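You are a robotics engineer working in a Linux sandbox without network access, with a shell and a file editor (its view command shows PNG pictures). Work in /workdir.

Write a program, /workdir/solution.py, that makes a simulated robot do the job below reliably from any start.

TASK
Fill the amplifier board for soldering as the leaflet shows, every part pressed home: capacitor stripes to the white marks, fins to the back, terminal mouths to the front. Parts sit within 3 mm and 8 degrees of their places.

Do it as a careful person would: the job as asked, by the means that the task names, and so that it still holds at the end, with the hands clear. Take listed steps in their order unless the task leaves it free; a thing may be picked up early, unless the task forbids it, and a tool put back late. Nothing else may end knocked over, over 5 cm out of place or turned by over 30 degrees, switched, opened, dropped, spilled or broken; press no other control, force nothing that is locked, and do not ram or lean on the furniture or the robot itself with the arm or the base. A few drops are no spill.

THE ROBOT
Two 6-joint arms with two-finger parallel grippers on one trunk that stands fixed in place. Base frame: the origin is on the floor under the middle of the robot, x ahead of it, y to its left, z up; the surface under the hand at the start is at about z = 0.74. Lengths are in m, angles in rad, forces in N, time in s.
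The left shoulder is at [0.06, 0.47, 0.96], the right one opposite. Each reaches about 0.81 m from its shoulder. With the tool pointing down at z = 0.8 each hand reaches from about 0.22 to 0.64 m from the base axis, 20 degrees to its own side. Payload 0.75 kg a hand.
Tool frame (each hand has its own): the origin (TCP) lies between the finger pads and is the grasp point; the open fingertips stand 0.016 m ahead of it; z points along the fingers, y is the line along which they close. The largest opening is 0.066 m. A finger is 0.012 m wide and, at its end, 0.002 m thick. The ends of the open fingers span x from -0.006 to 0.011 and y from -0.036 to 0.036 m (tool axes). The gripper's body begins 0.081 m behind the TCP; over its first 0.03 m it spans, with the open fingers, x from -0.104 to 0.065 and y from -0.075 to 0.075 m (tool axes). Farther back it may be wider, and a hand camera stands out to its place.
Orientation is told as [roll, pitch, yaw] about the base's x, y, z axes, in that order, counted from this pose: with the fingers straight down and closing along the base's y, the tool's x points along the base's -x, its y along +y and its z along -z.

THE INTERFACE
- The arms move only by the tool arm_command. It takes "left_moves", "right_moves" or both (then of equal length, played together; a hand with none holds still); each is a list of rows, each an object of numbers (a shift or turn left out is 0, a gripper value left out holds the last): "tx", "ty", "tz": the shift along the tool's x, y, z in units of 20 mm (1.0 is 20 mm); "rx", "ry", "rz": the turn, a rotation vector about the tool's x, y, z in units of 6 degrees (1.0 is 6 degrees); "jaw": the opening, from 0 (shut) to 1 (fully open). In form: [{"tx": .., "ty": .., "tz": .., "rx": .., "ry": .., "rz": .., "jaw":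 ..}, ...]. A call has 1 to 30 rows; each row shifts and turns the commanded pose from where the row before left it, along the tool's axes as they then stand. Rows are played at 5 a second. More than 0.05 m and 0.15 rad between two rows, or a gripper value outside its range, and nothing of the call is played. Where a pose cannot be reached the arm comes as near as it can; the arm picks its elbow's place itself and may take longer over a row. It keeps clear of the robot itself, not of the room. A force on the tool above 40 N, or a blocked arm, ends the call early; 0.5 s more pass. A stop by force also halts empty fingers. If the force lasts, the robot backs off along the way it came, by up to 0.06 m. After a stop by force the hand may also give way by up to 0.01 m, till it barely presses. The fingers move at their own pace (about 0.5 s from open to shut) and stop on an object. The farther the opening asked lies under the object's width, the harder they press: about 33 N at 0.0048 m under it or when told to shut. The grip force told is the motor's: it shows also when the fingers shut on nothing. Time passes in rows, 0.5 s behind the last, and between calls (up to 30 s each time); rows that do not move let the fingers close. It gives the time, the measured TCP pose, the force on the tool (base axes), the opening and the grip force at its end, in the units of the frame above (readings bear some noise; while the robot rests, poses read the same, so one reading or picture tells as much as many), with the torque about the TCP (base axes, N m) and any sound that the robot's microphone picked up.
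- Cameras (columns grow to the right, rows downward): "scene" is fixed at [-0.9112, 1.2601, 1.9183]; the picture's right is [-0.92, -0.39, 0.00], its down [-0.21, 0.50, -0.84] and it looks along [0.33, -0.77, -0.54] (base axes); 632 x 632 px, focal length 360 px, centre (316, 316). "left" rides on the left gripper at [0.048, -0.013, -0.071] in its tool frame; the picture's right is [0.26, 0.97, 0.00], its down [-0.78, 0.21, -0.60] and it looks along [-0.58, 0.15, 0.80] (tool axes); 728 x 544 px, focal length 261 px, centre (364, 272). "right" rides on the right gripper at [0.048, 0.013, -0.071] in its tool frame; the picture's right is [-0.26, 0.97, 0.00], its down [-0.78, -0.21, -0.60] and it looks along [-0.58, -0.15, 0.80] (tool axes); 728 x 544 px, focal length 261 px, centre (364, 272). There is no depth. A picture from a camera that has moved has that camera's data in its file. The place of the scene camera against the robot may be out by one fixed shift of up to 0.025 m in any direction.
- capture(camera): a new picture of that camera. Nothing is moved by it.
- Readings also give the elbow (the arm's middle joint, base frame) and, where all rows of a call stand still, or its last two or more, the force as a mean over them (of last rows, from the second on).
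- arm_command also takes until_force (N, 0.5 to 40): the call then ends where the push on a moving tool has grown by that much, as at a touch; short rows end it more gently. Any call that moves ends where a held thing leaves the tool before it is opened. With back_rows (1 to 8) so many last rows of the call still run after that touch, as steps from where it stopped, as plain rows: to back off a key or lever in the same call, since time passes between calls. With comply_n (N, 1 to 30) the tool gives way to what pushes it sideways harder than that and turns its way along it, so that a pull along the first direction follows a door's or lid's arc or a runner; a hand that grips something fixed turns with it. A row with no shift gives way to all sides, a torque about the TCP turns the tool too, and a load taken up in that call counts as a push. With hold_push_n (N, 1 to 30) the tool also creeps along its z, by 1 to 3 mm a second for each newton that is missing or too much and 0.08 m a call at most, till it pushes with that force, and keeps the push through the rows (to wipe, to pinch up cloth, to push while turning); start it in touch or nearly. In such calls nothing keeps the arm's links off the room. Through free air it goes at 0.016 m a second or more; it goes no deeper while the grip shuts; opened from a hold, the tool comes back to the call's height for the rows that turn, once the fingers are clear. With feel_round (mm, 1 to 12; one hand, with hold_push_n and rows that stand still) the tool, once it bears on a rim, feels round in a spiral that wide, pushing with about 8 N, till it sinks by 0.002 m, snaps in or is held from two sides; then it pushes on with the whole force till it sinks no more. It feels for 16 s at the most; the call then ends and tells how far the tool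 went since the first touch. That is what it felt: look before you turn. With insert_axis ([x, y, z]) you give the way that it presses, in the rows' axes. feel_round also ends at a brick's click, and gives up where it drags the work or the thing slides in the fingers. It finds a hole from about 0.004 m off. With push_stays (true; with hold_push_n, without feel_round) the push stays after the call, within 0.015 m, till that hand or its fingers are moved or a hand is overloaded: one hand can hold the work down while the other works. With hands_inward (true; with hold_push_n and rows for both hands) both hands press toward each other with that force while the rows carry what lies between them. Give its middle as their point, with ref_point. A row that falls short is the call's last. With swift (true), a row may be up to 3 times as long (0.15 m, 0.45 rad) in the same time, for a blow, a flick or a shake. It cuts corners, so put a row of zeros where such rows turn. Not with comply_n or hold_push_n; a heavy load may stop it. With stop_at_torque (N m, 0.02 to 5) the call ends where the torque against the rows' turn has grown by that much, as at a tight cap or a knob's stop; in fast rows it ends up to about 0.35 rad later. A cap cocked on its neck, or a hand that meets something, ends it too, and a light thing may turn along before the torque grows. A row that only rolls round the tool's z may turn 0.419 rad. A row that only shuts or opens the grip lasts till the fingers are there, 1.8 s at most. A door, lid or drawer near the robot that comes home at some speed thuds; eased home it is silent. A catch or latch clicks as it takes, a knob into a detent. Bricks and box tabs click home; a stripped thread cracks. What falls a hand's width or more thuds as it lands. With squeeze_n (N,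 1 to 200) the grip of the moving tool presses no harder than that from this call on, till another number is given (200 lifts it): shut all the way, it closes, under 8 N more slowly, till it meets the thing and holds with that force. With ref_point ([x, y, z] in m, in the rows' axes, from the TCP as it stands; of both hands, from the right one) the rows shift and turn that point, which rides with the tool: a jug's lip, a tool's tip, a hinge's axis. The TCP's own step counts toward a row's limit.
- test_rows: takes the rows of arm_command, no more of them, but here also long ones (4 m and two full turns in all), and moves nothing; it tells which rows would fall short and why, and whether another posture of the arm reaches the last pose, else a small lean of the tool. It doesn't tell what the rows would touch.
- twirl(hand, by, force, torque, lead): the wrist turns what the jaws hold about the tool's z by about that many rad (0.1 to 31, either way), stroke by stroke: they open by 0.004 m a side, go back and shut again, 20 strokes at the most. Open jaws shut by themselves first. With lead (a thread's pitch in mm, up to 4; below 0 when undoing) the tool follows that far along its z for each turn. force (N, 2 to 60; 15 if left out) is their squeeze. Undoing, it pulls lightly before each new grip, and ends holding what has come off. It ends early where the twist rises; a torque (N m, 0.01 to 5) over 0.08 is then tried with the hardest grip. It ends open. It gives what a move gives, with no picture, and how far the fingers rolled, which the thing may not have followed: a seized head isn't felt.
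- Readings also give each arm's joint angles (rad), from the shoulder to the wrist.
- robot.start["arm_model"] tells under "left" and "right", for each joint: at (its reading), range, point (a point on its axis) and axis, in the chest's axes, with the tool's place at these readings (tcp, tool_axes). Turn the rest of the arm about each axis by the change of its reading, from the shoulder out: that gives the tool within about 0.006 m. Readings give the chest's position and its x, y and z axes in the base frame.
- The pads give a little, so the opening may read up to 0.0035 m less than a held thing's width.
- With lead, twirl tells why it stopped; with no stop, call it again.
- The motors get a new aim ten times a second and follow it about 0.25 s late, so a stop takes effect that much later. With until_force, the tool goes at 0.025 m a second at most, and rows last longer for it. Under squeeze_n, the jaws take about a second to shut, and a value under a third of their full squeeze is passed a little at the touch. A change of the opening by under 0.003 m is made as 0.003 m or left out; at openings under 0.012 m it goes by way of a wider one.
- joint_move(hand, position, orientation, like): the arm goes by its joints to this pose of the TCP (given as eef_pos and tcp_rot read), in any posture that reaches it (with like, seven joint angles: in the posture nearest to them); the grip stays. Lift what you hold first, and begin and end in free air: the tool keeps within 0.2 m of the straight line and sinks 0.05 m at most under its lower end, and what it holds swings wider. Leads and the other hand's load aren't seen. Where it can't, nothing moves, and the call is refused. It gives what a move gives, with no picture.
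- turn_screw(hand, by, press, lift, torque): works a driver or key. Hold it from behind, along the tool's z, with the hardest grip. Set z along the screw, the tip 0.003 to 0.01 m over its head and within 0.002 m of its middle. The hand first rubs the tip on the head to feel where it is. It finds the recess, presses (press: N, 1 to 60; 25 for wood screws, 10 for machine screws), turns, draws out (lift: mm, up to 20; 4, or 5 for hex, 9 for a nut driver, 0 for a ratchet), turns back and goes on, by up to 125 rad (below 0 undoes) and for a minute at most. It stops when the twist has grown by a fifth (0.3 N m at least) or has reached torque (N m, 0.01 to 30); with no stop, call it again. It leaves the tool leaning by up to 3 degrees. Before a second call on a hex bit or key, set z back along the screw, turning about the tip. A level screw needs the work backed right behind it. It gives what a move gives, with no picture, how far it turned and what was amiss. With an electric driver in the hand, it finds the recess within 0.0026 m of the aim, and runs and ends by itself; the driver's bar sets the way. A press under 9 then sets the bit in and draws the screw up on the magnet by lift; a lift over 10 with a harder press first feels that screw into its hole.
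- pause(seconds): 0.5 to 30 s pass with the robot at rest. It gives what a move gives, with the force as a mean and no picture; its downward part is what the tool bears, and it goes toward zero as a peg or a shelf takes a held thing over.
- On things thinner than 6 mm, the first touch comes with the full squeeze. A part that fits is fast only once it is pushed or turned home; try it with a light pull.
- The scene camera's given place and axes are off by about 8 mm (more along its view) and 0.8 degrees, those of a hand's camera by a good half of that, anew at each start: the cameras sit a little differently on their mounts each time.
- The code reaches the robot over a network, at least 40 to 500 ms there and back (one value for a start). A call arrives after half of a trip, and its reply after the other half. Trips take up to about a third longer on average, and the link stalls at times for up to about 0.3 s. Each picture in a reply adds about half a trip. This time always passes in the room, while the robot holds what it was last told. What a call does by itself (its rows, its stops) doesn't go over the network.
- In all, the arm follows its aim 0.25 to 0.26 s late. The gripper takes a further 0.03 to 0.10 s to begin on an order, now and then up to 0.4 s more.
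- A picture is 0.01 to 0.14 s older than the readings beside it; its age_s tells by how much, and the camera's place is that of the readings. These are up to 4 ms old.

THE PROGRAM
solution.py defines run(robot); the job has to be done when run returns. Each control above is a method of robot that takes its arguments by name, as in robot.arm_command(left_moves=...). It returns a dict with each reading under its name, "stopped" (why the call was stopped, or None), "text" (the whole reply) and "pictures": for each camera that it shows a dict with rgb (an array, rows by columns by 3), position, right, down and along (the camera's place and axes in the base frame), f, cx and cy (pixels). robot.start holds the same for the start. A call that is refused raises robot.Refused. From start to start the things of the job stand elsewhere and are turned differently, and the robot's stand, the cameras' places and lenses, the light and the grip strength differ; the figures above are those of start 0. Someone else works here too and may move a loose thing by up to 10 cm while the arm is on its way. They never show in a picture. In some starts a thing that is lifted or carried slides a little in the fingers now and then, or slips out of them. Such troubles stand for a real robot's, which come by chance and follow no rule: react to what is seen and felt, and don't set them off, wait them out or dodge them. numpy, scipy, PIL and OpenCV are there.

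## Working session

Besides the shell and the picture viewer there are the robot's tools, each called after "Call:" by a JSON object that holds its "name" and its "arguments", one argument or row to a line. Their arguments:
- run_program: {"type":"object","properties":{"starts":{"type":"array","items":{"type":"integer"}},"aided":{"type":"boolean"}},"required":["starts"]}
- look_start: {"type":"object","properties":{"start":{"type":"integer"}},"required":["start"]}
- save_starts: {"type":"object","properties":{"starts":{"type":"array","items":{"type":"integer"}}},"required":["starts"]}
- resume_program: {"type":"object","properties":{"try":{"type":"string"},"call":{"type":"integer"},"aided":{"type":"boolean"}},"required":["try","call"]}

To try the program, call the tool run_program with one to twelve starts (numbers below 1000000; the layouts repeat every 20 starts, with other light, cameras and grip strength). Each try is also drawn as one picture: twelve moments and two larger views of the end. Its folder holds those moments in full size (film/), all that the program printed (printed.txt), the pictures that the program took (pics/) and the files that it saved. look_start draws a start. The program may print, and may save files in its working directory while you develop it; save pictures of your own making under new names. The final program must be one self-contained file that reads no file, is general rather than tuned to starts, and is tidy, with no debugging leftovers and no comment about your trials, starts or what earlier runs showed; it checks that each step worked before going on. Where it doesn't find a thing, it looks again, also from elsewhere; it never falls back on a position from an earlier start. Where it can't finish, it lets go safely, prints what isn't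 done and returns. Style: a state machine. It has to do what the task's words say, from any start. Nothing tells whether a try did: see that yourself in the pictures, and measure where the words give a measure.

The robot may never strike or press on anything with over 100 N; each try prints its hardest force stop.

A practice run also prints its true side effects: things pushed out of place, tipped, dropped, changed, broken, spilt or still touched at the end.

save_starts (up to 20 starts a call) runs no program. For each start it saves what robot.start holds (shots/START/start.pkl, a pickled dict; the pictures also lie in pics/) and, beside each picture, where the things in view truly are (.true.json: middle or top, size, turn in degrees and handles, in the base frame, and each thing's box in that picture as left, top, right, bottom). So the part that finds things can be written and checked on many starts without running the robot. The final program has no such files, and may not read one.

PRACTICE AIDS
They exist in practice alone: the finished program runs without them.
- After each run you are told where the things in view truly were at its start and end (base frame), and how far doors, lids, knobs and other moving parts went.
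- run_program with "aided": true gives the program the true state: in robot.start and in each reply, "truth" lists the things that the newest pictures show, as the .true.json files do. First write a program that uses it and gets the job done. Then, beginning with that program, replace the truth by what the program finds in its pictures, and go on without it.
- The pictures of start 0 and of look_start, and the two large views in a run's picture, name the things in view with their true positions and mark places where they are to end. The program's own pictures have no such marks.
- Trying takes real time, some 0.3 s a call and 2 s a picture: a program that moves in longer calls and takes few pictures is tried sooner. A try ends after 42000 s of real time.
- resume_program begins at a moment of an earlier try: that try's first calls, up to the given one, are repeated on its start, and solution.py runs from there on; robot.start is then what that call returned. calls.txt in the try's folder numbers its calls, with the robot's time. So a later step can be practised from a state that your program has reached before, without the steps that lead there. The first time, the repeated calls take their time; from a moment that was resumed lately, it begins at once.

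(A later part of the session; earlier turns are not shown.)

```bash
cd /workdir/dev && wc -l src/* && cat src/00_head* src/10_geom* src/30_things*
```

```text
   11 src/00_head.py
   54 src/10_geom.py
  289 src/20_edges.py
  208 src/30_things.py
  307 src/40_arm.py
  279 src/50_sight.py
  177 src/60_grips.py
  187 src/70_hands.py
  338 src/80_job.py
 1850 total
"""Fill the amplifier board as the leaflet shows."""
from enum import Enum, auto
from functools import lru_cache, partial

import cv2
import numpy as np
from scipy import ndimage
from scipy.optimize import linear_sum_assignment
from scipy.spatial import ConvexHull
from scipy.spatial.transform import Rotation

# ---------------------------------------------------------------- geometry

MM = 0.001
DEG = np.pi / 180
EX, EY, EZ = np.eye(3)


def rot(vector):
    return cv2.Rodrigues(np.asarray(vector, float))[0]


def rotvec(matrix):
    return Rotation.from_matrix(matrix).as_rotvec()


def pose(place=(0, 0, 0), axes=None):
    result = np.eye(4)
    result[:3, 3] = place
    if axes is not None:
        result[:3, :3] = axes
    return result


def inv(frame):
    return pose(-frame[:3, :3].T @ frame[:3, 3], frame[:3, :3].T)


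def apply(frame, points):
    return np.asarray(points, float) @ frame[:3, :3].T + frame[:3, 3]


def nudged(frame, step):
    """The frame shifted by step[:3] and turned about its origin by step[3:], in the parent's axes."""
    return pose(frame[:3, 3] + step[:3], rot(step[3:]) @ frame[:3, :3])


def raised(frame, height):
    return pose(frame[:3, 3] + height * EZ, frame[:3, :3])


def difference(frame, other):
    """The step that nudges other into frame."""
    return np.r_[frame[:3, 3] - other[:3, 3], rotvec(frame[:3, :3] @ other[:3, :3].T)]


def spread(shift, turn):
    """A covariance for a pose from the standard deviations of its shift and turn."""
    return np.diag(np.r_[np.ones(3) * shift, np.ones(3) * turn] ** 2)


def unit(vector):
    return vector / np.maximum(np.linalg.norm(vector, axis=-1, keepdims=True), 1e-12)




# ---------------------------------------------------------------- the things of the job (sizes in mm)

BENCH = 0.74
WHITE, DARK = (1, 0.3, 1), (-1, -1, -1)
GREEN, BLUE, PINK = range(3)
FINE = 0.8 * MM
PIN_LENGTH = 7 * MM
HALF_TURN = pose(axes=rot(np.pi * EZ))


def mm(*values):
    return np.array(values, float) * MM


def skin(corners, pitch):
    """Points spread over the hull of some corners."""
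    points = []
    for a, b, c in corners[ConvexHull(corners).simplices]:
        count = int(np.ceil(2 * np.linalg.norm([a - b, b - c, c - a], axis=1).max() / pitch))
        points += [a + (b - a) * i / count + (c - a) * j / count for i in range(count + 1) for j in range(count + 1 - i)]
    points = np.vstack([corners, points])
    return points[np.unique(np.floor(points / pitch), axis=0, return_index=True)[1]]


def corners_of(low, high):
    return np.array([(x, y, z) for x in (low[0], high[0]) for y in (low[1], high[1]) for z in (low[2], high[2])]) * MM


def patch(centre, u, v, mix):
    """The rim of a rectangle with the half sides u and v."""
    return np.vstack([segment(centre + p - q, centre + p + q, -unit(p), STEP, mix, FINE) for p, q in ((u, v), (-u, v), (v, u), (-v, u))])


class Kind:
    """A kind of part. Its frame lies at its seat, between the pins, with the axes that it has on the finished board.

    marks are pairs of a surface's normal and edges on that surface; a polar part fits only one way round.
    feet are the points that touch first; from there it has depth to go. top is where a fingertip presses it home.
    holds tell how the fingers may close on it: the hand's heading in degrees, the middle, the width, and a cost.
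    """

    def __init__(self, name, pins, solids, marks=(), polar=True, holds=None, top=0.0, looks=None):
        self.name, self.pins, self.solids, self.marks, self.polar = name, mm(*pins), solids, marks, polar
        self.looks = looks or solids
        self.wires = [Rod(0.55, -6.3, 0.8, y=y) for y in pins]
        body = solids[0]
        self.round = isinstance(body, Rod)
        self.height = max(solid.height for solid in solids)
        if holds is None and self.round:
            holds = [(heading, (0, 0), 2 * body.radius / MM, 0) for heading in range(0, 180, 10)]
        elif holds is None:
            depth, width = (body.high - body.low)[:2] / MM
            holds = [(0, (0, 0), width, 3), (90, (0, 0), depth, 0)]
        self.holds = holds
        self.feet, self.depth = (np.outer(self.pins, EY) - PIN_LENGTH * EZ, PIN_LENGTH) if pins else (mm((0, 15, 0), (0, -15, 0)), 3.5 * MM)
        rim = np.vstack([solid.edges(10 * np.array(eye))[:, 0:3] for solid in solids for eye in ((1, 1, 1), (-1, -1, -1))])
        self.skin = skin(np.vstack([rim] + [self.feet]), 4 * MM)
        low = self.skin[(self.skin[:, 2] > 0) & (self.skin[:, 2] < 15 * MM)]
        self.core = 0.7 * low + 0.3 * low.mean(0)
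        self.top = mm(top, 0, 0) + self.height * EZ

    def outline(self, eye):
        """The edges that an eye in the part's frame sees."""
        rows = [solid.edges(eye, pitch=FINE, creases=not (self.round and self.polar)) for solid in self.looks]
        rows += [sides[np.abs(sides[:, 5]) > 0.5] for sides in (wire.edges(eye, pitch=FINE) for wire in self.wires)]
        rows += [edges for normal, edges in self.marks if unit(eye - edges[0, 0:3]) @ normal > 0.33]
        rows = np.vstack(rows)
        return rows[unhidden(eye, rows[:, 0:3], [(np.eye(4), self.looks)], -0.4 * MM)]


def capacitor(name, pitch, radius, height, lid):
    top, stripe, bright = mm(0, 0, height + 0.15), 33 * DEG, (1, 1, 0.5)
    marks = [(EZ, arc(top, lid * MM, STEP, bright, (np.pi / 2 + 0.7, 2.5 * np.pi - 0.7), FINE))]
    for side in (-1, 1):
        outward = np.array([side * np.sin(stripe), np.cos(stripe), 0])
        inward, spoke = side * np.cross(EZ, outward), unit(np.array([1.0, side, 0])) * 0.87 * lid * MM
        marks += [(EZ, segment(top + outward * lid * MM, top + outward * (radius - 0.6) * MM, inward, STEP, bright, FINE)),
                  (outward, segment((outward * radius + 2 * EZ) * MM, (outward * radius + (height - 1) * EZ) * MM, inward, STEP, bright, FINE)),
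                  (EZ, segment(top - spoke, top + spoke, np.cross(EZ, spoke), LINE, DARK, FINE))]
    return Kind(name, (pitch / 2, -pitch / 2), [Rod(radius - 0.07, 0.4, height - 0.02 * height)], marks)


def block(depth, width, height):
    return Box((-depth / 2, -width / 2, 0), (depth / 2, width / 2, height))


FUSE = Kind("fuse", (), [Roll(4.95, 9.6, 18.9, 5), Roll(4.95, -18.9, -9.6, 5), Roll(4.7, -9.6, 9.6, 5)], polar=False,
            holds=[(90, (0, 0), 9.5, 0)])
TERMINAL = Kind("terminal block", (5, -5), [block(12.8, 19.4, 19)],
                [(EZ, arc(mm(0, y, 19.7), 2.55 * MM, STEP, (1, 0.7, 0), pitch=FINE)) for y in (5, -5)]
                + [(-EX, patch(mm(-6.4, y, 6), mm(0, 3.2, 0), mm(0, 0, 3.6), (0, -0.3, -1))) for y in (5, -5)])
RELAY = Kind("relay", (11, -4, -11), [block(12.5, 28.6, 25.1)], [(EZ, patch(mm(0, 11.6, 25.1), mm(5, 0, 0), mm(0, 1.5, 0), DARK))])
RECTIFIER = Kind("rectifier", (12.5, 2.5, -5, -12.5), [Box((-2.8, -15, 0), (2.8, 11, 21)), Box((-2.8, 11, 0), (2.8, 15, 17))],
                 holds=[(90, (0, 0), 5.6, 0), (0, (0, 0), 30, 10)])
COIL = Kind("coil", (6, -6), [Rod(8.85, 0, 21.1)], polar=False)
RESISTOR = Kind("resistor", (4.5, -4.5), [block(9.85, 13.8, 26)], polar=False)
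SLIM = capacitor("slim capacitor", 5.5, 6.5, 24, 4.25)
MEDIUM = capacitor("medium capacitor", 7.5, 9, 32.1, 5.9)
PACKAGE = Box((-2.5, -7.75, 0), (2.2, 7.75, 21.3))
TRANSISTOR = Kind("transistor", (5.5, 0, -5.5), [Box((2.2, -11.9, 0), (13.4, 11.9, 32.2)), PACKAGE],
                  [(-EX, carried(pose(mm(-3.3, 0, 15), rot(-np.pi / 2 * EY)), arc(np.zeros(3), 2.8 * MM, STEP, pitch=FINE)))],
                  holds=[(0, (4.5, 0), 23.8, 3), (90, (5.45, 0), 15.9, 0)] + [(side * 41, (6.6, -side), 25.3, 15) for side in (-1, 1)], top=3.7,
                  looks=[PACKAGE, Box((2.2, -11.9, 0), (4.7, 11.9, 32.2))] + [Box((4.7, y - 0.65, 0), (13.4, y + 0.65, 32.2)) for y in np.linspace(-11.25, 11.25, 5)])
BIG = capacitor("big capacitor", 10, 14.95, 42, 9.9)
PINNED = (TERMINAL, RELAY, RECTIFIER, COIL, RESISTOR, SLIM, MEDIUM, TRANSISTOR, BIG)

# The leaflet's steps, each with its places on the amplifier board.
LEAFLET = (
    ((FUSE, -43, 113), (FUSE, -43, 62)),
    ((TERMINAL, -43, -82), (TERMINAL, -43, -117)),
    ((RELAY, 43, -112), (RECTIFIER, 0, 110)),
    ((COIL, 0, -108), (COIL, -43, -47)),
    ((RESISTOR, 0, -3), (RESISTOR, 0, 28), (RESISTOR, 0, -34), (RESISTOR, 0, -65)),
    ((SLIM, 0, 62), (SLIM, -43, -15)),
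    ((MEDIUM, 43, 23), (MEDIUM, -43, 18)),
    ((TRANSISTOR, 41, -20), (TRANSISTOR, 41, -64)),
    ((BIG, 43, 66), (BIG, 43, 113)),
)
FUSE_SEAT = 4.5     # height of the clips' seats over the board


def print_of(kind, centre):
    """The white print and the holes of one place."""
    boxes = {FUSE: (17.7, 45.7), TERMINAL: (15.6, 22.5), RELAY: (15.7, 31.6), RECTIFIER: (8.6, 32.5), RESISTOR: (12.6, 16.6)}
    rings = {COIL: 10.75, SLIM: 8.25, MEDIUM: 10.75, BIG: 16.75}
    halved = kind.round and kind.polar
    if kind in boxes:
        rows = [rectangle(centre, mm(*boxes[kind]), LINE, WHITE)]
    elif halved:
        radius = rings[kind] * MM
        rows = [arc(centre, radius, LINE, WHITE, (np.pi + 0.1, 2 * np.pi - 0.1)), arc(centre, radius + 0.4 * MM, STEP, WHITE, (0, np.pi))]
        rows += [segment(centre + side * radius * EX, centre + side * mm(2.5, 0, 0), EY, STEP, WHITE) for side in (-1, 1)]
    elif kind.round:
        rows = [arc(centre, rings[kind] * MM, LINE, WHITE)]
    else:
        rows = [rectangle(centre + mm(9.05, 0, 0), mm(10.2, 27.5), STEP, WHITE), segment(centre + mm(-4.3, -13.3, 0), centre + mm(-4.3, 13.3, 0), EX, LINE, WHITE)]
        rows += [segment(centre + mm(-4.3, y, 0), centre + mm(3.9, y, 0), EY, LINE, WHITE) for y in (-13.3, 13.3)]
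    for y in kind.pins:
        rows.append(arc(centre + y * EY, 0.9 * MM, STEP, DARK))
        if y < 0 or not halved:
            rows.append(arc(centre + y * EY, 2.4 * MM, STEP, WHITE, pitch=2.5 * MM))
    return np.vstack(rows)


class Board:
    """The amplifier board in its holder; the frame lies on its top, on the middle row."""
    LEVEL = BENCH + 51.8 * MM
    PATCHES = ((GREEN, (-90, -165), (90, 165), -1), (GREEN, (-65, -140), (65, 140), 1))
    solids = [Box((-64, -140, -6), (66, 140, -0.6))] + [Box((-42, side * 134, -40), (44, side * 162, 4)) for side in (-1, 1)]
    solids += [Box((-50.5, y + side * 9.8, 0), (-35.5, y + side * 21.5, 14.5)) for kind, _, y in LEAFLET[0] for side in (-1, 1)]
    edges = np.vstack([print_of(kind, mm(x, y, 0)) for step in LEAFLET for kind, x, y in step]
                      + [segment(mm(65.8, -138, 0), mm(65.8, 138, 0), -EX, STEP, (0, 1, -1), 4 * MM)])

    @classmethod
    def outline(cls, eye):
        return cls.edges


class Tray:
    """The blue job board with its slotted strips and the fuses' cradles; the frame lies on the middle of its top."""
    LEVEL = BENCH + 12 * MM
    SIZE = mm(309, 798.6)
    ROWS, SLOT, TOP = (-75, 0, 75), (185, 375), 12.5
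    CRADLES, CRADLE_SEAT = ((-105, 45), (-105, -45)), 6.4
    LEDGE = -156.2      # a transistor stands there on its heat sink, with its pins hanging over the front edge
    PATCHES = ((BLUE, (-185, -430), (185, 430), -0.5), (BLUE, (-155, -400), (155, 400), 0.3), (PINK, (-155, -400), (155, 400), -1),
               *((PINK, (x - 15, side * 280 - 95), (x + 15, side * 280 + 95), 3) for x in ROWS for side in (-1, 1)))
    strips = [Box((x - 15, side * 185, 0), (x + 15, side * 375, 12.5)) for x in ROWS for side in (-1, 1)]
    posts = [Box((x + a * 5.5, y + b * 11.4, 0), (x + a * 10, y + b * 18.6, 11)) for x, y in CRADLES for a in (-1, 1) for b in (-1, 1)]
    solids = strips + posts + [Box((-155, -400, -12), (155, 400, -0.6))]
    surroundings = [Box((-400, -900, -60), (400, 900, -12)), Box((200, -260, -12), (400, 260, 330))]       # the bench and the leaflet
    edges = np.vstack([rectangle(np.zeros(3), SIZE, STEP, (-1, 0, 1), 5 * MM), rectangle(np.zeros(3), SIZE - 12.4 * MM, LINE, (1, 1, 0), 5 * MM)]
                      + [segment(mm(x + a * 1.42, side * 186, 12.5), mm(x + a * 1.42, side * 374, 12.5), a * EX, STEP, (1, 0.5, 0.5), 3 * MM)
                         for x in ROWS for side in (-1, 1) for a in (-1, 1)])

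    @classmethod
    def outline(cls, eye):
        return np.vstack([cls.edges] + [strip.edges(eye, STEP, (1, 0, -0.7), pitch=2.5 * MM) for strip in cls.strips])


class Hand:
    """The gripper in its tool frame. A finger's y counts outward from half the opening."""
    OPENING, PAD, TIP = 66 * MM, mm(2.5, 0, 12), mm(5.5, 0, 17)
    FINGER = np.array([(-1.5, 0, 15.5), (6.5, 0.3, 17), (-1.5, 2, 15.5), (6.5, 2.2, 17), (-23.5, 6, -45), (-26, 7, -54), (-22, 7.5, -59), (17.6, 7.8, -59),
                       (25.2, 7.2, -52), (23.8, 6.4, -44.5), (16.6, 27.7, -58.4), (21.9, 21.1, -41.1), (25.2, 25.6, -44.9), (16.9, 21, -29),
                       (-16.9, 21, -29), (-24, 26, -50)]) * MM
    LINES = (((-1.35, -0.11, 14.8), (-23.3, 6.04, -45.3), (1, 0, -0.3)), ((7.6, 1.0, 16.8), (16.9, 21.0, -29.0), (-1, -0.5, -0.3)))
    FINGER_SKIN = np.vstack([FINGER[:4], skin(FINGER, 4 * MM)])
    BODY = np.vstack([skin(corners_of(*box), 10 * MM) for box in (((-25, -77, -110), (25, 77, -74)), ((-105, -29, -146), (30, 29, -98)),
                                                                  ((-30, -30, -215), (32, 30, -146)))])
    CAMERA = skin(corners_of((-9, -9, -19), (9, 9, 0)), 4 * MM)

    @classmethod
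    def points(cls, mount, *gaps):
        """Points on the surface of the whole hand, with the fingers at each of these openings."""
        fingers = [(cls.FINGER_SKIN + gap / 2 * EY) * (1, side, 1) for gap in gaps for side in (-1, 1)]
        return np.vstack(fingers + [cls.BODY, apply(mount, cls.CAMERA)])

    @classmethod
    def fingers(cls, gap):
        return [(cls.FINGER + gap / 2 * EY) * (1, side, 1) for side in (-1, 1)]

    @classmethod
    def outline(cls, gap):
        return np.vstack([segment((mm(*start) + gap / 2 * EY) * (1, side, 1), (mm(*end) + gap / 2 * EY) * (1, side, 1),
                                  np.multiply(inward, (1, side, 1)), STEP, DARK, MM) for start, end, inward in cls.LINES for side in (-1, 1)])
```

View /tmp/m.png

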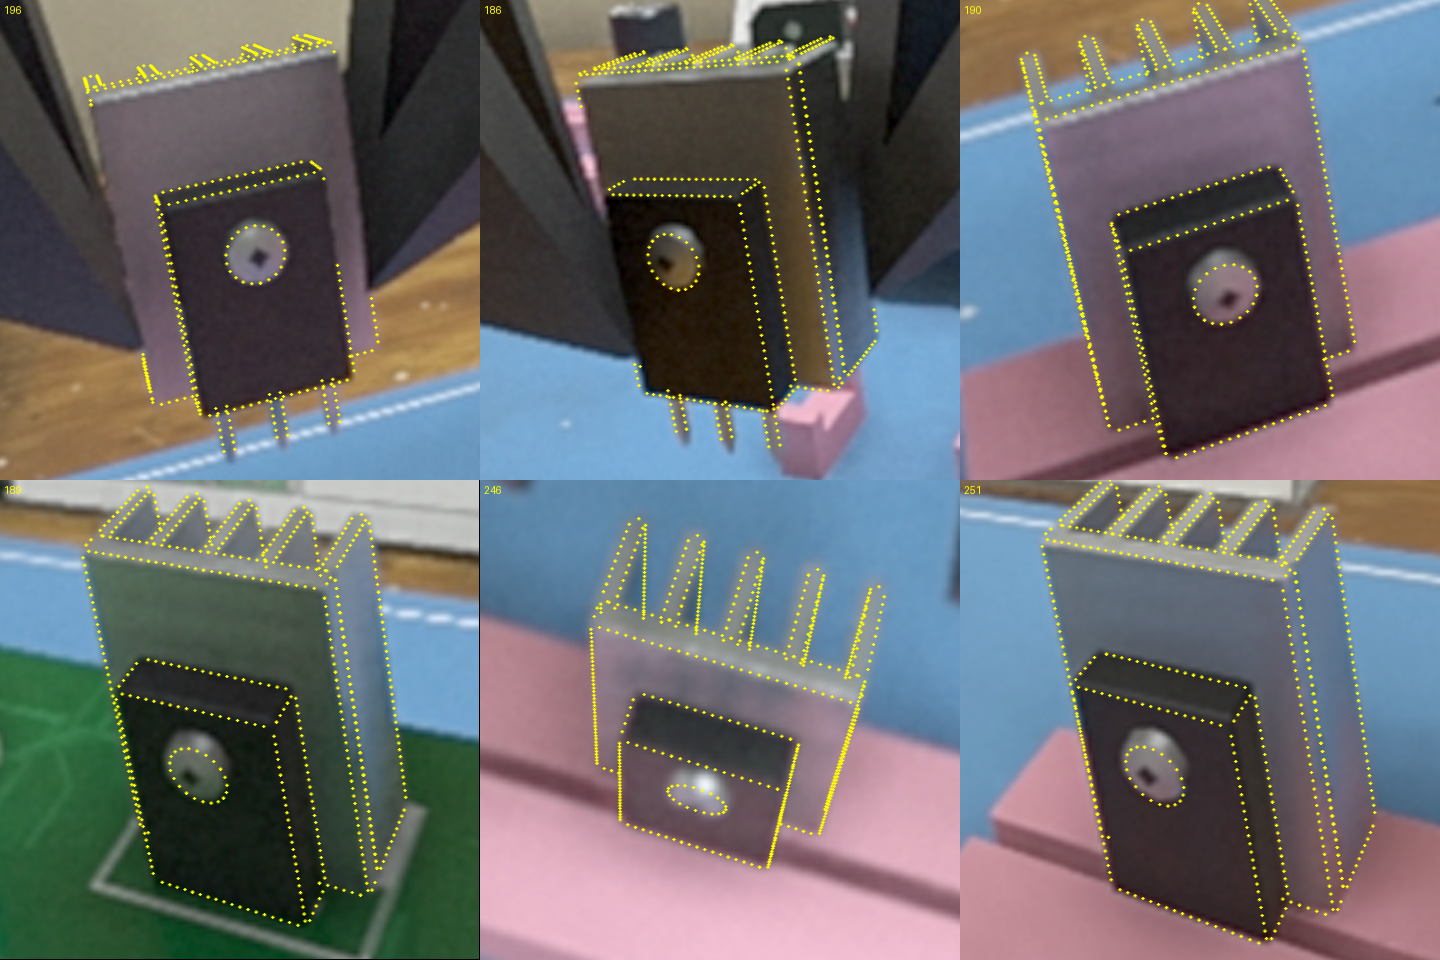

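```bash
cd /workdir/dev && cat src/20_edges.py
```

```text
# ---------------------------------------------------------------- fitting shapes to pictures

STEP, LINE, ANY = 0, 1, 2      # an edge that is brighter inside, a thin bright line, any change of colour


class View:
    """A picture with the pose of its camera and a mask of the pixels that may be used."""

    def __init__(self, picture, camera):
        self.rgb = picture["rgb"].astype(np.float32)
        self.f = picture["f"]
        self.centre = np.array([picture["cx"], picture["cy"]]) - 0.5
        self.camera = camera
        self.free = np.ones(self.rgb.shape[:2], bool)
        self.fits = []

    def project(self, points):
        local = apply(inv(self.camera), points)
        depth = np.maximum(local[..., 2:], 1e-4)
        return self.centre + self.f * local[..., :2] / depth, local[..., 2]

    def usable(self, points, margin=3):
        pixels, depth = self.project(points)
        height, width = self.free.shape
        inside = (depth > 0.01) & (pixels > margin).all(-1) & (pixels < (width - 1 - margin, height - 1 - margin)).all(-1)
        index = np.rint(pixels * inside[..., None]).astype(int)
        return inside & self.free[index[..., 1], index[..., 0]]

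    def colours(self, pixels):
        grid = pixels.astype(np.float32).reshape(len(pixels), -1, 2)
        return cv2.remap(self.rgb, grid, None, cv2.INTER_LINEAR, borderMode=cv2.BORDER_REPLICATE).reshape(pixels.shape[:-1] + (3,))


def edge_points(points, along, inward, kind, mix=(1, 1, 1)):
    """Rows of: point, direction, inner side, colour mix that shows the edge, kind."""
    rows = np.empty((len(points), 13))
    rows[:, 0:3], rows[:, 3:6], rows[:, 6:9], rows[:, 9:12], rows[:, 12] = points, along, inward, unit(np.array(mix, float)), kind
    return rows


def segment(start, end, inward, kind, mix=(1, 1, 1), pitch=1.5 * MM):
    start, end = np.array(start, float), np.array(end, float)
    count = max(1, int(round(np.linalg.norm(end - start) / pitch)) - 1)
    share = (np.arange(count) + 1) / (count + 1)
    return edge_points(start + share[:, None] * (end - start), unit(end - start), inward, kind, mix)


def arc(centre, radius, kind, mix=(1, 1, 1), span=(0, 2 * np.pi), pitch=1.5 * MM):
    count = max(4, int(radius * (span[1] - span[0]) / pitch))
    angle = span[0] + (np.arange(count) + 0.5) / count * (span[1] - span[0])
    outward = np.c_[np.cos(angle), np.sin(angle), np.zeros(count)]
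    return edge_points(centre + radius * outward, np.cross(EZ, outward), -outward, kind, mix)


def rectangle(centre, size, kind, mix=(1, 1, 1), pitch=1.5 * MM):
    a, b = EX * size[0] / 2, EY * size[1] / 2
    return np.vstack([segment(centre + p - q, centre + p + q, -unit(p), kind, mix, pitch)
                      for p, q in ((a, b), (-a, b), (b, a), (-b, a))])


def carried(frame, edges):
    result = edges.copy()
    result[:, 0:3] = apply(frame, edges[:, 0:3])
    result[:, 3:6] = edges[:, 3:6] @ frame[:3, :3].T
    result[:, 6:9] = edges[:, 6:9] @ frame[:3, :3].T
    return result


class Box:
    """An upright box between two corners."""

    def __init__(self, low, high):
        self.low, self.high = np.minimum(low, high) * MM, np.maximum(low, high) * MM
        self.height = self.high[2]

    def distance(self, points):
        beyond = np.maximum(self.low - points, points - self.high)
        return np.linalg.norm(np.maximum(beyond, 0), axis=1) + np.minimum(beyond.max(1), 0)

    def hides(self, eye, points, grow):
        ray = points - eye
        ray = np.where(np.abs(ray) < 1e-9, 1e-9, ray)
        a, b = (self.low - grow - eye) / ray, (self.high + grow - eye) / ray
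        near, far = np.minimum(a, b).max(1), np.maximum(a, b).min(1)
        return (near < far) & (near < 1) & (far > 0)

    def edges(self, eye, kind=ANY, mix=(1, 1, 1), creases=True, pitch=1.5 * MM):
        rows, corner = [np.empty((0, 13))], (self.low, self.high)
        for along in range(3):
            i, j = (along + 1) % 3, (along + 2) % 3
            for si, sj in ((0, 0), (0, 1), (1, 0), (1, 1)):
                start = self.low.copy()
                start[i], start[j] = corner[si][i], corner[sj][j]
                end = start.copy()
                end[along] = self.high[along]
                facing = int((eye[i] > start[i]) == si) + int((eye[j] > start[j]) == sj)
                inward = np.eye(3)[i] * (1 - 2 * si) + np.eye(3)[j] * (1 - 2 * sj)
                if facing == 1:
                    rows.append(segment(start, end, inward, kind, mix, pitch))
                elif facing == 2 and creases:
                    rows.append(segment(start, end, np.eye(3)[i] * (1 - 2 * si) - np.eye(3)[j] * (1 - 2 * sj), ANY, pitch=pitch))
        return np.vstack(rows)


class Rod:
    """An upright cylinder."""

    def __init__(self, radius, bottom, top, x=0.0, y=0.0):
        self.radius, self.bottom, self.top, self.axis = radius * MM, bottom * MM, top * MM, np.array([x, y, 0.0]) * MM
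        self.height = self.top

    def distance(self, points):
        beyond = np.c_[np.hypot(*(points - self.axis)[:, :2].T) - self.radius, np.maximum(self.bottom - points[:, 2], points[:, 2] - self.top)]
        return np.linalg.norm(np.maximum(beyond, 0), axis=1) + np.minimum(beyond.max(1), 0)

    def hides(self, eye, points, grow):
        ray, start = points - eye, eye - self.axis
        a, b = (ray[:, :2] ** 2).sum(1) + 1e-12, ray[:, :2] @ start[:2]
        root = b * b - a * (start[:2] @ start[:2] - max(self.radius + grow, 0) ** 2)
        half = np.sqrt(np.maximum(root, 0))
        rise = np.where(np.abs(ray[:, 2]) < 1e-9, 1e-9, ray[:, 2])
        p, q = (self.bottom - grow - eye[2]) / rise, (self.top + grow - eye[2]) / rise
        near, far = np.maximum((-b - half) / a, np.minimum(p, q)), np.minimum((half - b) / a, np.maximum(p, q))
        return (root > 0) & (near < far) & (near < 1) & (far > 0)

    def edges(self, eye, kind=ANY, mix=(1, 1, 1), creases=True, pitch=1.5 * MM):
        toward = eye - self.axis
        facing = np.arctan2(toward[1], toward[0])
        half = np.arccos(min(1.0, self.radius / np.linalg.norm(toward[:2])))
        near, far = (facing - half, facing + half), (facing + half, facing - half + 2 * np.pi)
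        rows = []
        for side in near:
            outward = np.array([np.cos(side), np.sin(side), 0])
            foot = self.axis + self.radius * outward
            rows.append(segment(foot + self.bottom * EZ, foot + self.top * EZ, -outward, kind, mix, pitch))
        for height, up in ((self.top, 1), (self.bottom, -1)):
            centre = self.axis + height * EZ
            if (eye[2] - height) * up > 0:
                rows.append(arc(centre, self.radius, kind, mix, far, pitch))
                if creases:
                    rows.append(arc(centre, self.radius, ANY, span=near, pitch=pitch))
            else:
                rim = arc(centre, self.radius, kind, mix, near, pitch)
                rim[:, 6:9] = -up * EZ
                rows.append(rim)
        return np.vstack(rows)


class Roll:
    """A cylinder that lies along y at some height."""

    def __init__(self, radius, start, end, height):
        self.rod, self.frame = Rod(radius, start, end), pose(height * MM * EZ, rot(-EX * np.pi / 2))
        self.back, self.height = inv(self.frame), (height + radius) * MM

    def distance(self, points):
        return self.rod.distance(apply(self.back, points))

    def hides(self, eye, points, grow):
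        return self.rod.hides(apply(self.back, eye), apply(self.back, points), grow)

    def edges(self, eye, **style):
        return carried(self.frame, self.rod.edges(apply(self.back, eye), **style))


def unhidden(eye, points, bodies, grow):
    """Which points the eye sees past the bodies, which are pairs of a pose and a list of solids."""
    seen = np.ones(len(points), bool)
    for frame, solids in bodies:
        back = inv(frame)
        local_eye, local = apply(back, eye), apply(back, points)
        for solid in solids:
            seen &= ~solid.hides(local_eye, local, grow)
    return seen


class Profiles:
    """How strongly the picture shows each edge point's kind of edge, along the normal through that point."""
    FINE = 0.5      # pixels from one sample to the next

    def __init__(self, view, edges, pivot, reach, thin=2.5):
        pixels, depth = view.project(edges[:, 0:3])
        tangent = unit(view.project(edges[:, 0:3] + 1e-4 * edges[:, 3:6])[0] - pixels)
        normal = np.c_[-tangent[:, 1], tangent[:, 0]]
        inner = view.project(edges[:, 0:3] + 1e-4 * edges[:, 6:9])[0] - pixels
        normal *= np.where((inner * normal).sum(1) < 0, -1, 1)[:, None]
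        cell = np.c_[np.floor(pixels / thin), np.abs(normal[:, 0]) > 0.7]
        self.index = keep = np.sort(np.unique(cell, axis=0, return_index=True)[1])
        edges, pixels, depth, tangent, normal = edges[keep], pixels[keep], depth[keep], tangent[keep], normal[keep]
        self.edges, self.pixels, self.normal = edges, pixels, normal

        slope = np.c_[normal, -(normal * (pixels - view.centre)).sum(1) / view.f] * (view.f / depth)[:, None]
        slope = slope @ view.camera[:3, :3].T
        self.jacobian = np.c_[slope, np.cross(edges[:, 0:3] - pivot, slope)]

        self.half = int(reach / self.FINE)
        offsets = np.arange(-self.half - 8, self.half + 9) * self.FINE
        line = pixels[:, None] + offsets[None, :, None] * normal[:, None]
        colour = sum(view.colours(line + side * tangent[:, None]) for side in (-1, 0, 1)) / 3
        gain = 130 / (40 + ndimage.maximum_filter1d(ndimage.uniform_filter1d(colour.max(2), 5, axis=1), 13, axis=1))
        mixed = (colour * edges[:, None, 9:12]).sum(2)
        step = 2 * ndimage.gaussian_filter1d(mixed, 1.6, axis=1, order=1)
        ridge = -5 * ndimage.gaussian_filter1d(mixed, 1.8, axis=1, order=2)
        change = 2 * np.linalg.norm(ndimage.gaussian_filter1d(colour, 1.6, axis=1, order=1), axis=2)
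        kind = edges[:, 12:13]
        self.raw = np.where(kind == STEP, step, np.where(kind == LINE, ridge, change))[:, 8:-8]
        level = np.maximum(self.raw, 0) * np.minimum(gain[:, 8:-8], 1.5)
        self.strength = level ** 2 / (level ** 2 + 6.0 ** 2)
        middle = self.raw[:, 1:-1]
        self.peak = np.pad((middle > self.raw[:, :-2]) & (middle >= self.raw[:, 2:]), ((0, 0), (1, 1)))
        self.peak &= self.raw > 0.45 * ndimage.maximum_filter1d(self.raw, 9, axis=1)

    def score(self, steps, blur):
        """For each step of the shape, how well its edges then lie on edges of the picture."""
        peaks = self.strength * self.peak
        field = np.minimum(ndimage.gaussian_filter1d(peaks, blur / self.FINE, axis=1, mode="constant") * 2.5 * blur / self.FINE, 1)
        field = np.pad(field - field.mean(1, keepdims=True), ((0, 0), (1, 1))).astype(np.float32)
        index = np.rint((self.jacobian / self.FINE).astype(np.float32) @ steps.T.astype(np.float32)).astype(np.int32)
        return np.take_along_axis(field, np.clip(index + self.half + 1, 0, 2 * self.half + 2), axis=1).sum(0)

    def match(self, step, width):
        """The offset of the edge that each point belongs to, and its weight."""
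        expected = self.jacobian @ step
        offsets = np.arange(-self.half, self.half + 1) * self.FINE
        merit = self.strength * self.peak / (1 + ((offsets - expected[:, None]) / width) ** 2) ** 2
        best = np.clip(merit.argmax(1), 1, 2 * self.half - 1)
        rows = np.arange(len(best))
        a, b, c = (self.raw[rows, best + k] for k in (-1, 0, 1))
        found = offsets[best] + self.FINE * np.clip(0.5 * (a - c) / np.minimum(a - 2 * b + c, -1e-6), -0.5, 0.5)
        return found, self.strength[rows, best] * self.peak[rows, best] / (1 + ((found - expected) / width) ** 2) ** 2


class Fit:
    """A pose fitted to pictures, its covariance, the number of edge points in view, and the share of them that agree."""
    CHANCE = 0.3

    def __init__(self, frame, covariance, count=0, agreement=0.0):
        self.frame, self.covariance, self.count, self.agreement = frame, covariance, count, agreement
        self.evidence = count * (agreement - self.CHANCE)


def fit_pose(views, outline, prior, covariance, noise=0.6, start=None):
    """Fit a shape's pose. outline(view, frame) gives the edge points that the view would show of it."""
    random = np.random.default_rng(0)
    information = np.linalg.inv(covariance)
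    frame = prior if start is None else start
    for stage, reach in enumerate((None, 7, 4, 3)):
        sets = [(view, outline(view, frame)) for view in views]
        sets = [(view, edges) for view, edges in sets if len(edges) > 3]
        if not sets:
            return Fit(prior, covariance)
        step, scatter = np.zeros(6), np.linalg.cholesky(covariance)
        if stage == 0:
            reach = max(np.percentile(np.linalg.norm(Profiles(view, edges[::5], frame[:3, 3], 1).jacobian @ scatter, axis=1), 70)
                        for view, edges in sets) * 3
            reach = float(np.clip(reach, 5, 45))
        profiles = [Profiles(view, edges, frame[:3, 3], reach, 2.5 if stage else 4.0) for view, edges in sets]
        offset = difference(frame, prior)
        if stage == 0:
            step = search(profiles, scatter, information, offset, reach, random)
        for width in ((2.5, 1.5, 1.0, 1.0), (1.5, 1.0, 0.8), (1.0, 0.7, 0.7), (0.7, 0.7))[stage]:
            normal, pull, weights = information.copy(), -information @ offset, []
            for each in profiles:
                found, weight = each.match(step, width)
                normal += each.jacobian.T @ (each.jacobian * weight[:, None]) / noise ** 2
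                pull += each.jacobian.T @ (found * weight) / noise ** 2
                weights.append(weight)
            step = np.linalg.solve(normal, pull)
        frame = nudged(frame, step)
        weights = np.concatenate(weights)
        result = Fit(frame, np.linalg.inv(normal), len(weights), weights.mean())
    return result


def search(profiles, scatter, information, offset, reach, random):
    """The best of many random steps, drawn ever closer around the best ones so far."""
    steps = np.vstack([np.zeros(6), random.standard_normal((1500, 6)) @ scatter.T])
    blur = reach / 7
    while True:
        merit = sum(each.score(steps, max(blur, 1.0)) for each in profiles)
        merit -= np.einsum("ij,jk,ik->i", steps + offset, information, steps + offset) * 0.5
        best = steps[np.argsort(-merit)[:25]]
        if blur < 0.8:
            return best[0]
        blur *= 0.65
        shape = np.linalg.cholesky(0.3 * np.cov(best.T) + scatter @ scatter.T * (0.5 * blur / reach) ** 2)
        steps = np.vstack([best, np.repeat(best, 30, axis=0) + random.standard_normal((750, 6)) @ shape.T])
```

```bash
cd /workdir/dev && cat src/40_arm.py
```

```text
# ---------------------------------------------------------------- arms

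JOINTS = [0, 1, 3, 4, 5, 6]     # the readings hold one joint that the arm hasn't
DOWN = np.diag([-1.0, 1.0, -1.0])


def cross_matrix(vector):
    return np.array([[0, -vector[2], vector[1]], [vector[2], 0, -vector[0]], [-vector[1], vector[0], 0]])


def lever(offset):
    """Turns the step of a frame into the step of a frame that is fixed to it at this offset."""
    result = np.eye(6)
    result[:3, 3:] = -cross_matrix(offset)
    return result


def both(axes):
    return np.kron(np.eye(2), axes)


class Chain:
    """An arm's joints as its model tells them."""

    def __init__(self, model, chest):
        self.zero, self.range = np.array(model["at"])[JOINTS], np.array(model["range"])[JOINTS]
        self.points, self.axes = np.array(model["point"])[JOINTS] + chest, unit(np.array(model["axis"])[JOINTS])
        self.tool = pose(model["tcp"] + chest, Rotation.from_matrix(np.array(model["tool_axes"]).T).as_matrix())

    def forward(self, joints):
        """The tool's pose and its Jacobian."""
        turn, shift, axes, points = np.eye(3), np.zeros(3), np.empty((6, 3)), np.empty((6, 3))
        for i in range(6):
            axes[i], points[i] = turn @ self.axes[i], turn @ self.points[i] + shift
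            turn = turn @ rot(self.axes[i] * (joints[i] - self.zero[i]))
            shift = points[i] - turn @ self.points[i]
        tool = pose(shift, turn) @ self.tool
        return tool, np.vstack([np.cross(axes, tool[:3, 3] - points).T, axes.T])

    def posture(self, tool):
        """The joints for a pose, with the elbow up and the wrist bent down; None where it is out of reach."""
        shoulder, elbow, wrist = self.points[[1, 2, 4]]
        upper, fore, hand = (np.linalg.norm(link) for link in (elbow - shoulder, wrist - elbow, self.tool[:3, 3] - wrist))
        reach = apply(tool, -hand * EZ) - shoulder
        cosine = (reach @ reach - upper ** 2 - fore ** 2) / (2 * upper * fore)
        if abs(cosine) > 0.999:
            return None
        ahead, bend = np.cross(self.axes[1], EZ), np.arccos(cosine)
        first, second = (np.arctan2(link @ ahead, link[2]) for link in (elbow - shoulder, wrist - elbow))
        slope = np.arctan2(np.hypot(*reach[:2]), reach[2]) - np.arctan2(fore * np.sin(bend), upper + fore * cosine)
        mirror = np.sign(self.axes[0, 2])
        arm = self.zero[:3] + (mirror * np.arctan2(np.cross(ahead, reach)[2], ahead @ reach), slope - first, bend - second + first)
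        rest = self.forward(np.r_[arm, 0, 0, 0])[0][:3, :3].T @ tool[:3, :3]
        return np.r_[arm, Rotation.from_matrix(rest).as_euler("ZYZ") * (mirror, 1, mirror)]

    def inverse(self, tool, joints):
        """The joints for a pose, found from joints nearby; None where it is out of reach."""
        joints = np.array(joints, float)
        for _ in range(40):
            reached, jacobian = self.forward(joints)
            error = difference(tool, reached)
            if np.abs(error).max() < 1e-6:
                return joints
            step = np.linalg.solve(jacobian.T @ jacobian + 1e-7 * np.eye(6), jacobian.T @ error)
            joints += step * min(1, 0.3 / np.abs(step).max())
        return None


class Sighting:
    """What a picture told of a thing's pose in the camera's frame, as a step about the eye.

    predict() gives that pose as the calibration has it, and how the calibration's state moves it.
    """

    def __init__(self, predict, noise, frame, information, pull=0.0):
        self.predict, self.noise, self.frame, self.information, self.pull = predict, noise, frame, information, pull

    def linearised(self):
        predicted, slope = self.predict()
        return slope, self.pull + self.information @ difference(self.frame @ inv(predicted), np.eye(4))


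class Calibration:
    """A Kalman filter for what the readings don't tell.

    For each arm: the joints' offsets, their sag, the step of its base and that of its camera; then the steps of the tray and the board.
    """
    OFFSET, SAG, BASE, MOUNT, SIZE = slice(0, 6), slice(6, 9), slice(9, 15), slice(15, 21), 21
    TRAY, BOARD = slice(42, 48), slice(48, 54)

    def __init__(self):
        arm = np.r_[[0.035] * 6, [0.012] * 3, [6 * MM] * 3, [0.01] * 3, [6 * MM] * 3, [0.55 * DEG] * 3]
        fixture = np.r_[40 * MM, 40 * MM, 0.3 * MM, 0.002, 0.002, 6 * DEG]
        self.prior = np.diag(np.r_[arm, arm, fixture, fixture] ** 2)
        heights = [self.TRAY.start + 2, self.BOARD.start + 2]
        self.prior[np.ix_(heights, heights)] += (8 * MM) ** 2
        self.state, self.covariance = np.zeros(54), self.prior.copy()
        self.first_sightings = []       # kept and solved anew as a whole, until the calibration is settled

    def expected(self, slope, noise):
        return slope @ self.covariance @ slope.T + noise

    def doubt(self, first, deviations):
        index = first + np.arange(len(deviations))
        self.covariance[index, index] += np.square(deviations)

    def update(self, slope, noise, information, pull):
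        gain = self.covariance @ slope.T @ np.linalg.inv(np.eye(6) + information @ self.expected(slope, noise))
        self.state = self.state + gain @ pull
        covariance = self.covariance - gain @ information @ slope @ self.covariance
        self.covariance = (covariance + covariance.T) / 2

    def learn(self, sighting):
        if self.first_sightings is None:
            slope, pull = sighting.linearised()
            self.update(slope, sighting.noise, sighting.information, pull)
        else:
            self.first_sightings.append(sighting)
            self.solve()

    def solve(self):
        for _ in range(3):
            point, terms = self.state, [(sighting, *sighting.linearised()) for sighting in self.first_sightings]
            self.state, self.covariance = np.zeros(len(point)), self.prior
            for sighting, slope, pull in terms:
                self.update(slope, 4 * sighting.noise, sighting.information, pull + sighting.information @ slope @ (point - self.state))

    def settle(self):
        """From now on follow the sightings one by one, measuring from the tray where it is."""
        self.first_sightings = None
        self.update(np.eye(len(self.state))[self.TRAY], spread(0.1 * MM, 2e-4), 1e12 * np.eye(6), np.zeros(6))


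class Arm:
    """One arm: its readings, where its tool truly is, and moves that allow for the play in its joints."""
    PLAY = np.array([5.5, 15.0, 4.0, 3.0, 2.5, 4.0]) * 1e-3       # half the dead band of each joint
    DROOP = np.array([0.0, -14.0, 8.0, 0.0, -6.0, 0.0]) * 1e-3    # aim minus reading in the middle of that band
    STIFFNESS = np.array([78.0, 230.0, 200.0, 52.0, 80.0, 10.0])     # N m per rad

    def __init__(self, robot, name, calibration):
        self.robot, self.name, self.calibration = robot, name, calibration
        self.side = 1 if name == "left" else -1
        self.first = 0 if name == "left" else Calibration.SIZE
        start = robot.start
        self.chain = Chain(start["arm_model"][name], np.array(start["chest position"]))
        self.shoulder = self.chain.points[1]
        self.sounds = ""
        self.read(start)
        self.told_mount = inv(self.told) @ camera_pose(start["pictures"][name])
        self.aim, self.last_look = self.joints.copy(), self.joints.copy()
        self.lead = np.array([self.DROOP - self.PLAY, self.DROOP + self.PLAY])     # aim minus reading on the way down and up

    def read(self, reply):
        self.joints = np.array(reply[self.name + "_joint angles"])[JOINTS]
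        self.refine(pose(reply[self.name + "_eef_pos"], Rotation.from_euler("xyz", reply[self.name + "_tcp_rot"]).as_matrix() @ DOWN))
        self.gap = reply[self.name + "_finger_gap"]
        self.force = np.array(reply.get(self.name + "_mean force", reply[self.name + "_ft_force"]))
        self.listen(reply)

    def listen(self, reply):
        self.sounds += str(reply.get("heard", ""))

    def refine(self, told):
        """Take the joints from a told pose of the tool, which is given more finely than they are."""
        exact = self.chain.inverse(told, self.joints)
        if exact is not None and np.abs(exact - self.joints).max() < 0.04:
            self.joints = exact
        self.told = told

    # where things truly are

    def part(self, piece):
        return self.calibration.state[self.first:self.first + Calibration.SIZE][piece]

    def base(self):
        return nudged(pose(self.shoulder), self.part(Calibration.BASE)) @ pose(-self.shoulder)

    def sag(self, joints):
        """How each joint's sag moves it; it grows with the reach beyond that joint."""
        result = np.zeros((6, 3))
        result[[1, 2, 4], [0, 1, 2]] = self.chain.forward(joints)[1][2, [1, 2, 4]] / 0.5 + (1.0, 0.7, 0.1)
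        return result

    def bend(self, joints):
        return self.part(Calibration.OFFSET) + self.sag(joints) @ self.part(Calibration.SAG)

    def tool_at(self, joints):
        return self.base() @ self.chain.forward(joints + self.bend(joints))[0]

    def joints_for(self, tool, near):
        true = self.chain.inverse(inv(self.base()) @ tool, near + self.bend(near))
        return None if true is None else true - self.bend(true)

    def posture(self, tool, spare=None):
        """The joints for a true pose. With a spare for the shoulder, only such as leave room for corrections."""
        true = self.chain.posture(inv(self.base()) @ tool)
        if true is None:
            return None
        joints = true - self.bend(true)
        room = ((0, 0, 0.28, 0, 1.9, 0), (0, 0, 0, 0, 0, 0)) if spare is None else ((0.1, 0.1, 0.5, 0.1, 2.1, 0.1), (-0.1, -spare, -0.3, -0.1, -0.1, -0.1))
        low, high = self.chain.range.T + room
        return joints if (joints > low).all() and (joints < high).all() and (spare is None or true[2] > 0.56) else None

    @property
    def tool(self):
        return self.tool_at(self.joints)

    frame = tool

    @property
    def mount(self):
        return nudged(self.told_mount, self.part(Calibration.MOUNT))

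    def camera_at(self, joints):
        """The camera's pose, and how the calibration's state moves it."""
        tool, jacobian = self.chain.forward(joints + self.bend(joints))
        base, mount = self.base(), self.mount
        camera = base @ tool @ mount
        turning = both(base[:3, :3]) @ lever(tool[:3, :3] @ mount[:3, 3]) @ jacobian
        slope = np.zeros((6, len(self.calibration.state)))
        slope[:, self.first:self.first + Calibration.SIZE] = np.c_[
            turning, turning @ self.sag(joints), lever(camera[:3, 3] - apply(base, self.shoulder)), both((base @ tool)[:3, :3])]
        return camera, slope

    def seen_from_camera(self):
        """The tool's pose in the camera's frame, and how the calibration's state moves it."""
        slope = np.zeros((6, len(self.calibration.state)))
        slope[:, self.first:self.first + Calibration.SIZE][:, Calibration.MOUNT] = -both(self.mount[:3, :3].T)
        return inv(self.mount), slope

    # moving

    def play(self, aims, opening=None, still=0):
        """Send the joints' aims as rows. Returns whether they were played to the end."""
        last, rows = self.chain.forward(self.aim)[0], []
        for aim in aims:
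            new = self.chain.forward(aim)[0]
            step = difference(new, last)
            count = int(np.ceil(max(np.linalg.norm(step[:3]) / 0.049, np.linalg.norm(step[3:]) / 0.147, 1e-9)))
            for _ in range(count):
                local = both(last[:3, :3].T) @ step / count
                rows.append(dict(zip(("tx", "ty", "tz", "rx", "ry", "rz"), map(float, np.r_[local[:3] / 0.02, local[3:] / (6 * DEG)]))))
                last = nudged(last, step / count)
            self.aim = aim
        rows += [{"tx": 0.0} for _ in range(still)]
        if opening is not None:
            rows[0]["jaw"] = float(np.clip(opening / Hand.OPENING, 0, 1))
        for first in range(0, len(rows), 30):
            reply = self.robot.arm_command(**{self.name + "_moves": rows[first:first + 30]})
            self.read(reply)
            if reply["stopped"] or "out of reach" in reply["text"]:
                self.aim = self.joints.copy()
                return False
        return True

    def follow(self, path, opening=None, still=0, learn=True):
        """Go through a list of joint readings, each joint's aim leading by its play."""
        lead, anchor, way, aims = np.clip(self.aim - self.joints, *self.lead), self.joints, np.zeros(6), []
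        for joints in path:
            moved = np.abs(joints - anchor) > 0.0006
            way = np.where(moved, np.sign(joints - anchor), way)
            anchor = np.where(moved, joints, anchor)
            lead = np.where(way > 0, self.lead[1], np.where(way < 0, self.lead[0], lead))
            aims.append(joints + lead)
        played = self.play(aims, opening, still)
        if learn and played:
            miss = np.clip(path[-1] - self.joints, -0.012, 0.012) * np.abs(way)
            self.lead += miss * np.array([np.where(way < 0, 0.4, 0.15), np.where(way > 0, 0.4, 0.15)])
            middle, half = self.lead.mean(0), np.clip((self.lead[1] - self.lead[0]) / 2, 0.3 * self.PLAY, 1.7 * self.PLAY)
            self.lead = np.array([middle - half, middle + half])
        return played

    def press(self, shift, force, point, rows=1):
        """Aim at the tool's pose moved by a shift, and beyond it by what the joints give under a force at a point."""
        tool, jacobian = self.chain.forward(self.joints + self.bend(self.joints))
        jacobian = lever(point - self.tool[:3, 3]) @ jacobian
        motion = np.linalg.solve(jacobian.T @ jacobian + np.diag([0, 1, 1, 0, 0, 0]) * 1e-3, jacobian[:3].T @ shift)
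        torque = jacobian[:3].T @ force
        way = np.clip((motion + torque / self.STIFFNESS) / (2 * self.PLAY), -1, 1)
        way[1] = np.sign(torque[1])
        aim = self.joints + motion + self.lead.mean(0) + way * (self.lead[1] - self.lead[0]) / 2 + torque / self.STIFFNESS
        aim = np.clip(aim, self.chain.range[:, 0] + 0.01, self.chain.range[:, 1] - 0.01)
        return self.play([self.aim + (aim - self.aim) * (i + 1) / rows for i in range(rows)])

    def line(self, goal, stride=0.02):
        """The joints along the straight line to a pose of the tool; None where it leaves the arm's reach."""
        start, joints, path = self.tool, self.joints, []
        step = difference(goal, start)
        count = int(np.ceil(max(np.linalg.norm(step[:3]) / stride, np.linalg.norm(step[3:]) / 0.1, 1e-9)))
        for i in range(1, count + 1):
            joints = self.joints_for(nudged(start, step * i / count), joints)
            if joints is None:
                return None
            path.append(joints)
        return path

    def sweep(self, start, goal):
        """The joints along the straight line in their own space."""
        step = difference(self.tool_at(goal), self.tool_at(start))
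        count = int(np.ceil(max(np.linalg.norm(step[:3]) / 0.035, np.abs(goal - start).max() / 0.12, np.linalg.norm(step[3:]) / 0.12, 1e-9)))
        return [start + (goal - start) * i / count for i in range(1, count + 1)]


def camera_pose(picture):
    return pose(picture["position"], Rotation.from_matrix(np.array([picture["right"], picture["down"], picture["along"]]).T).as_matrix())
```

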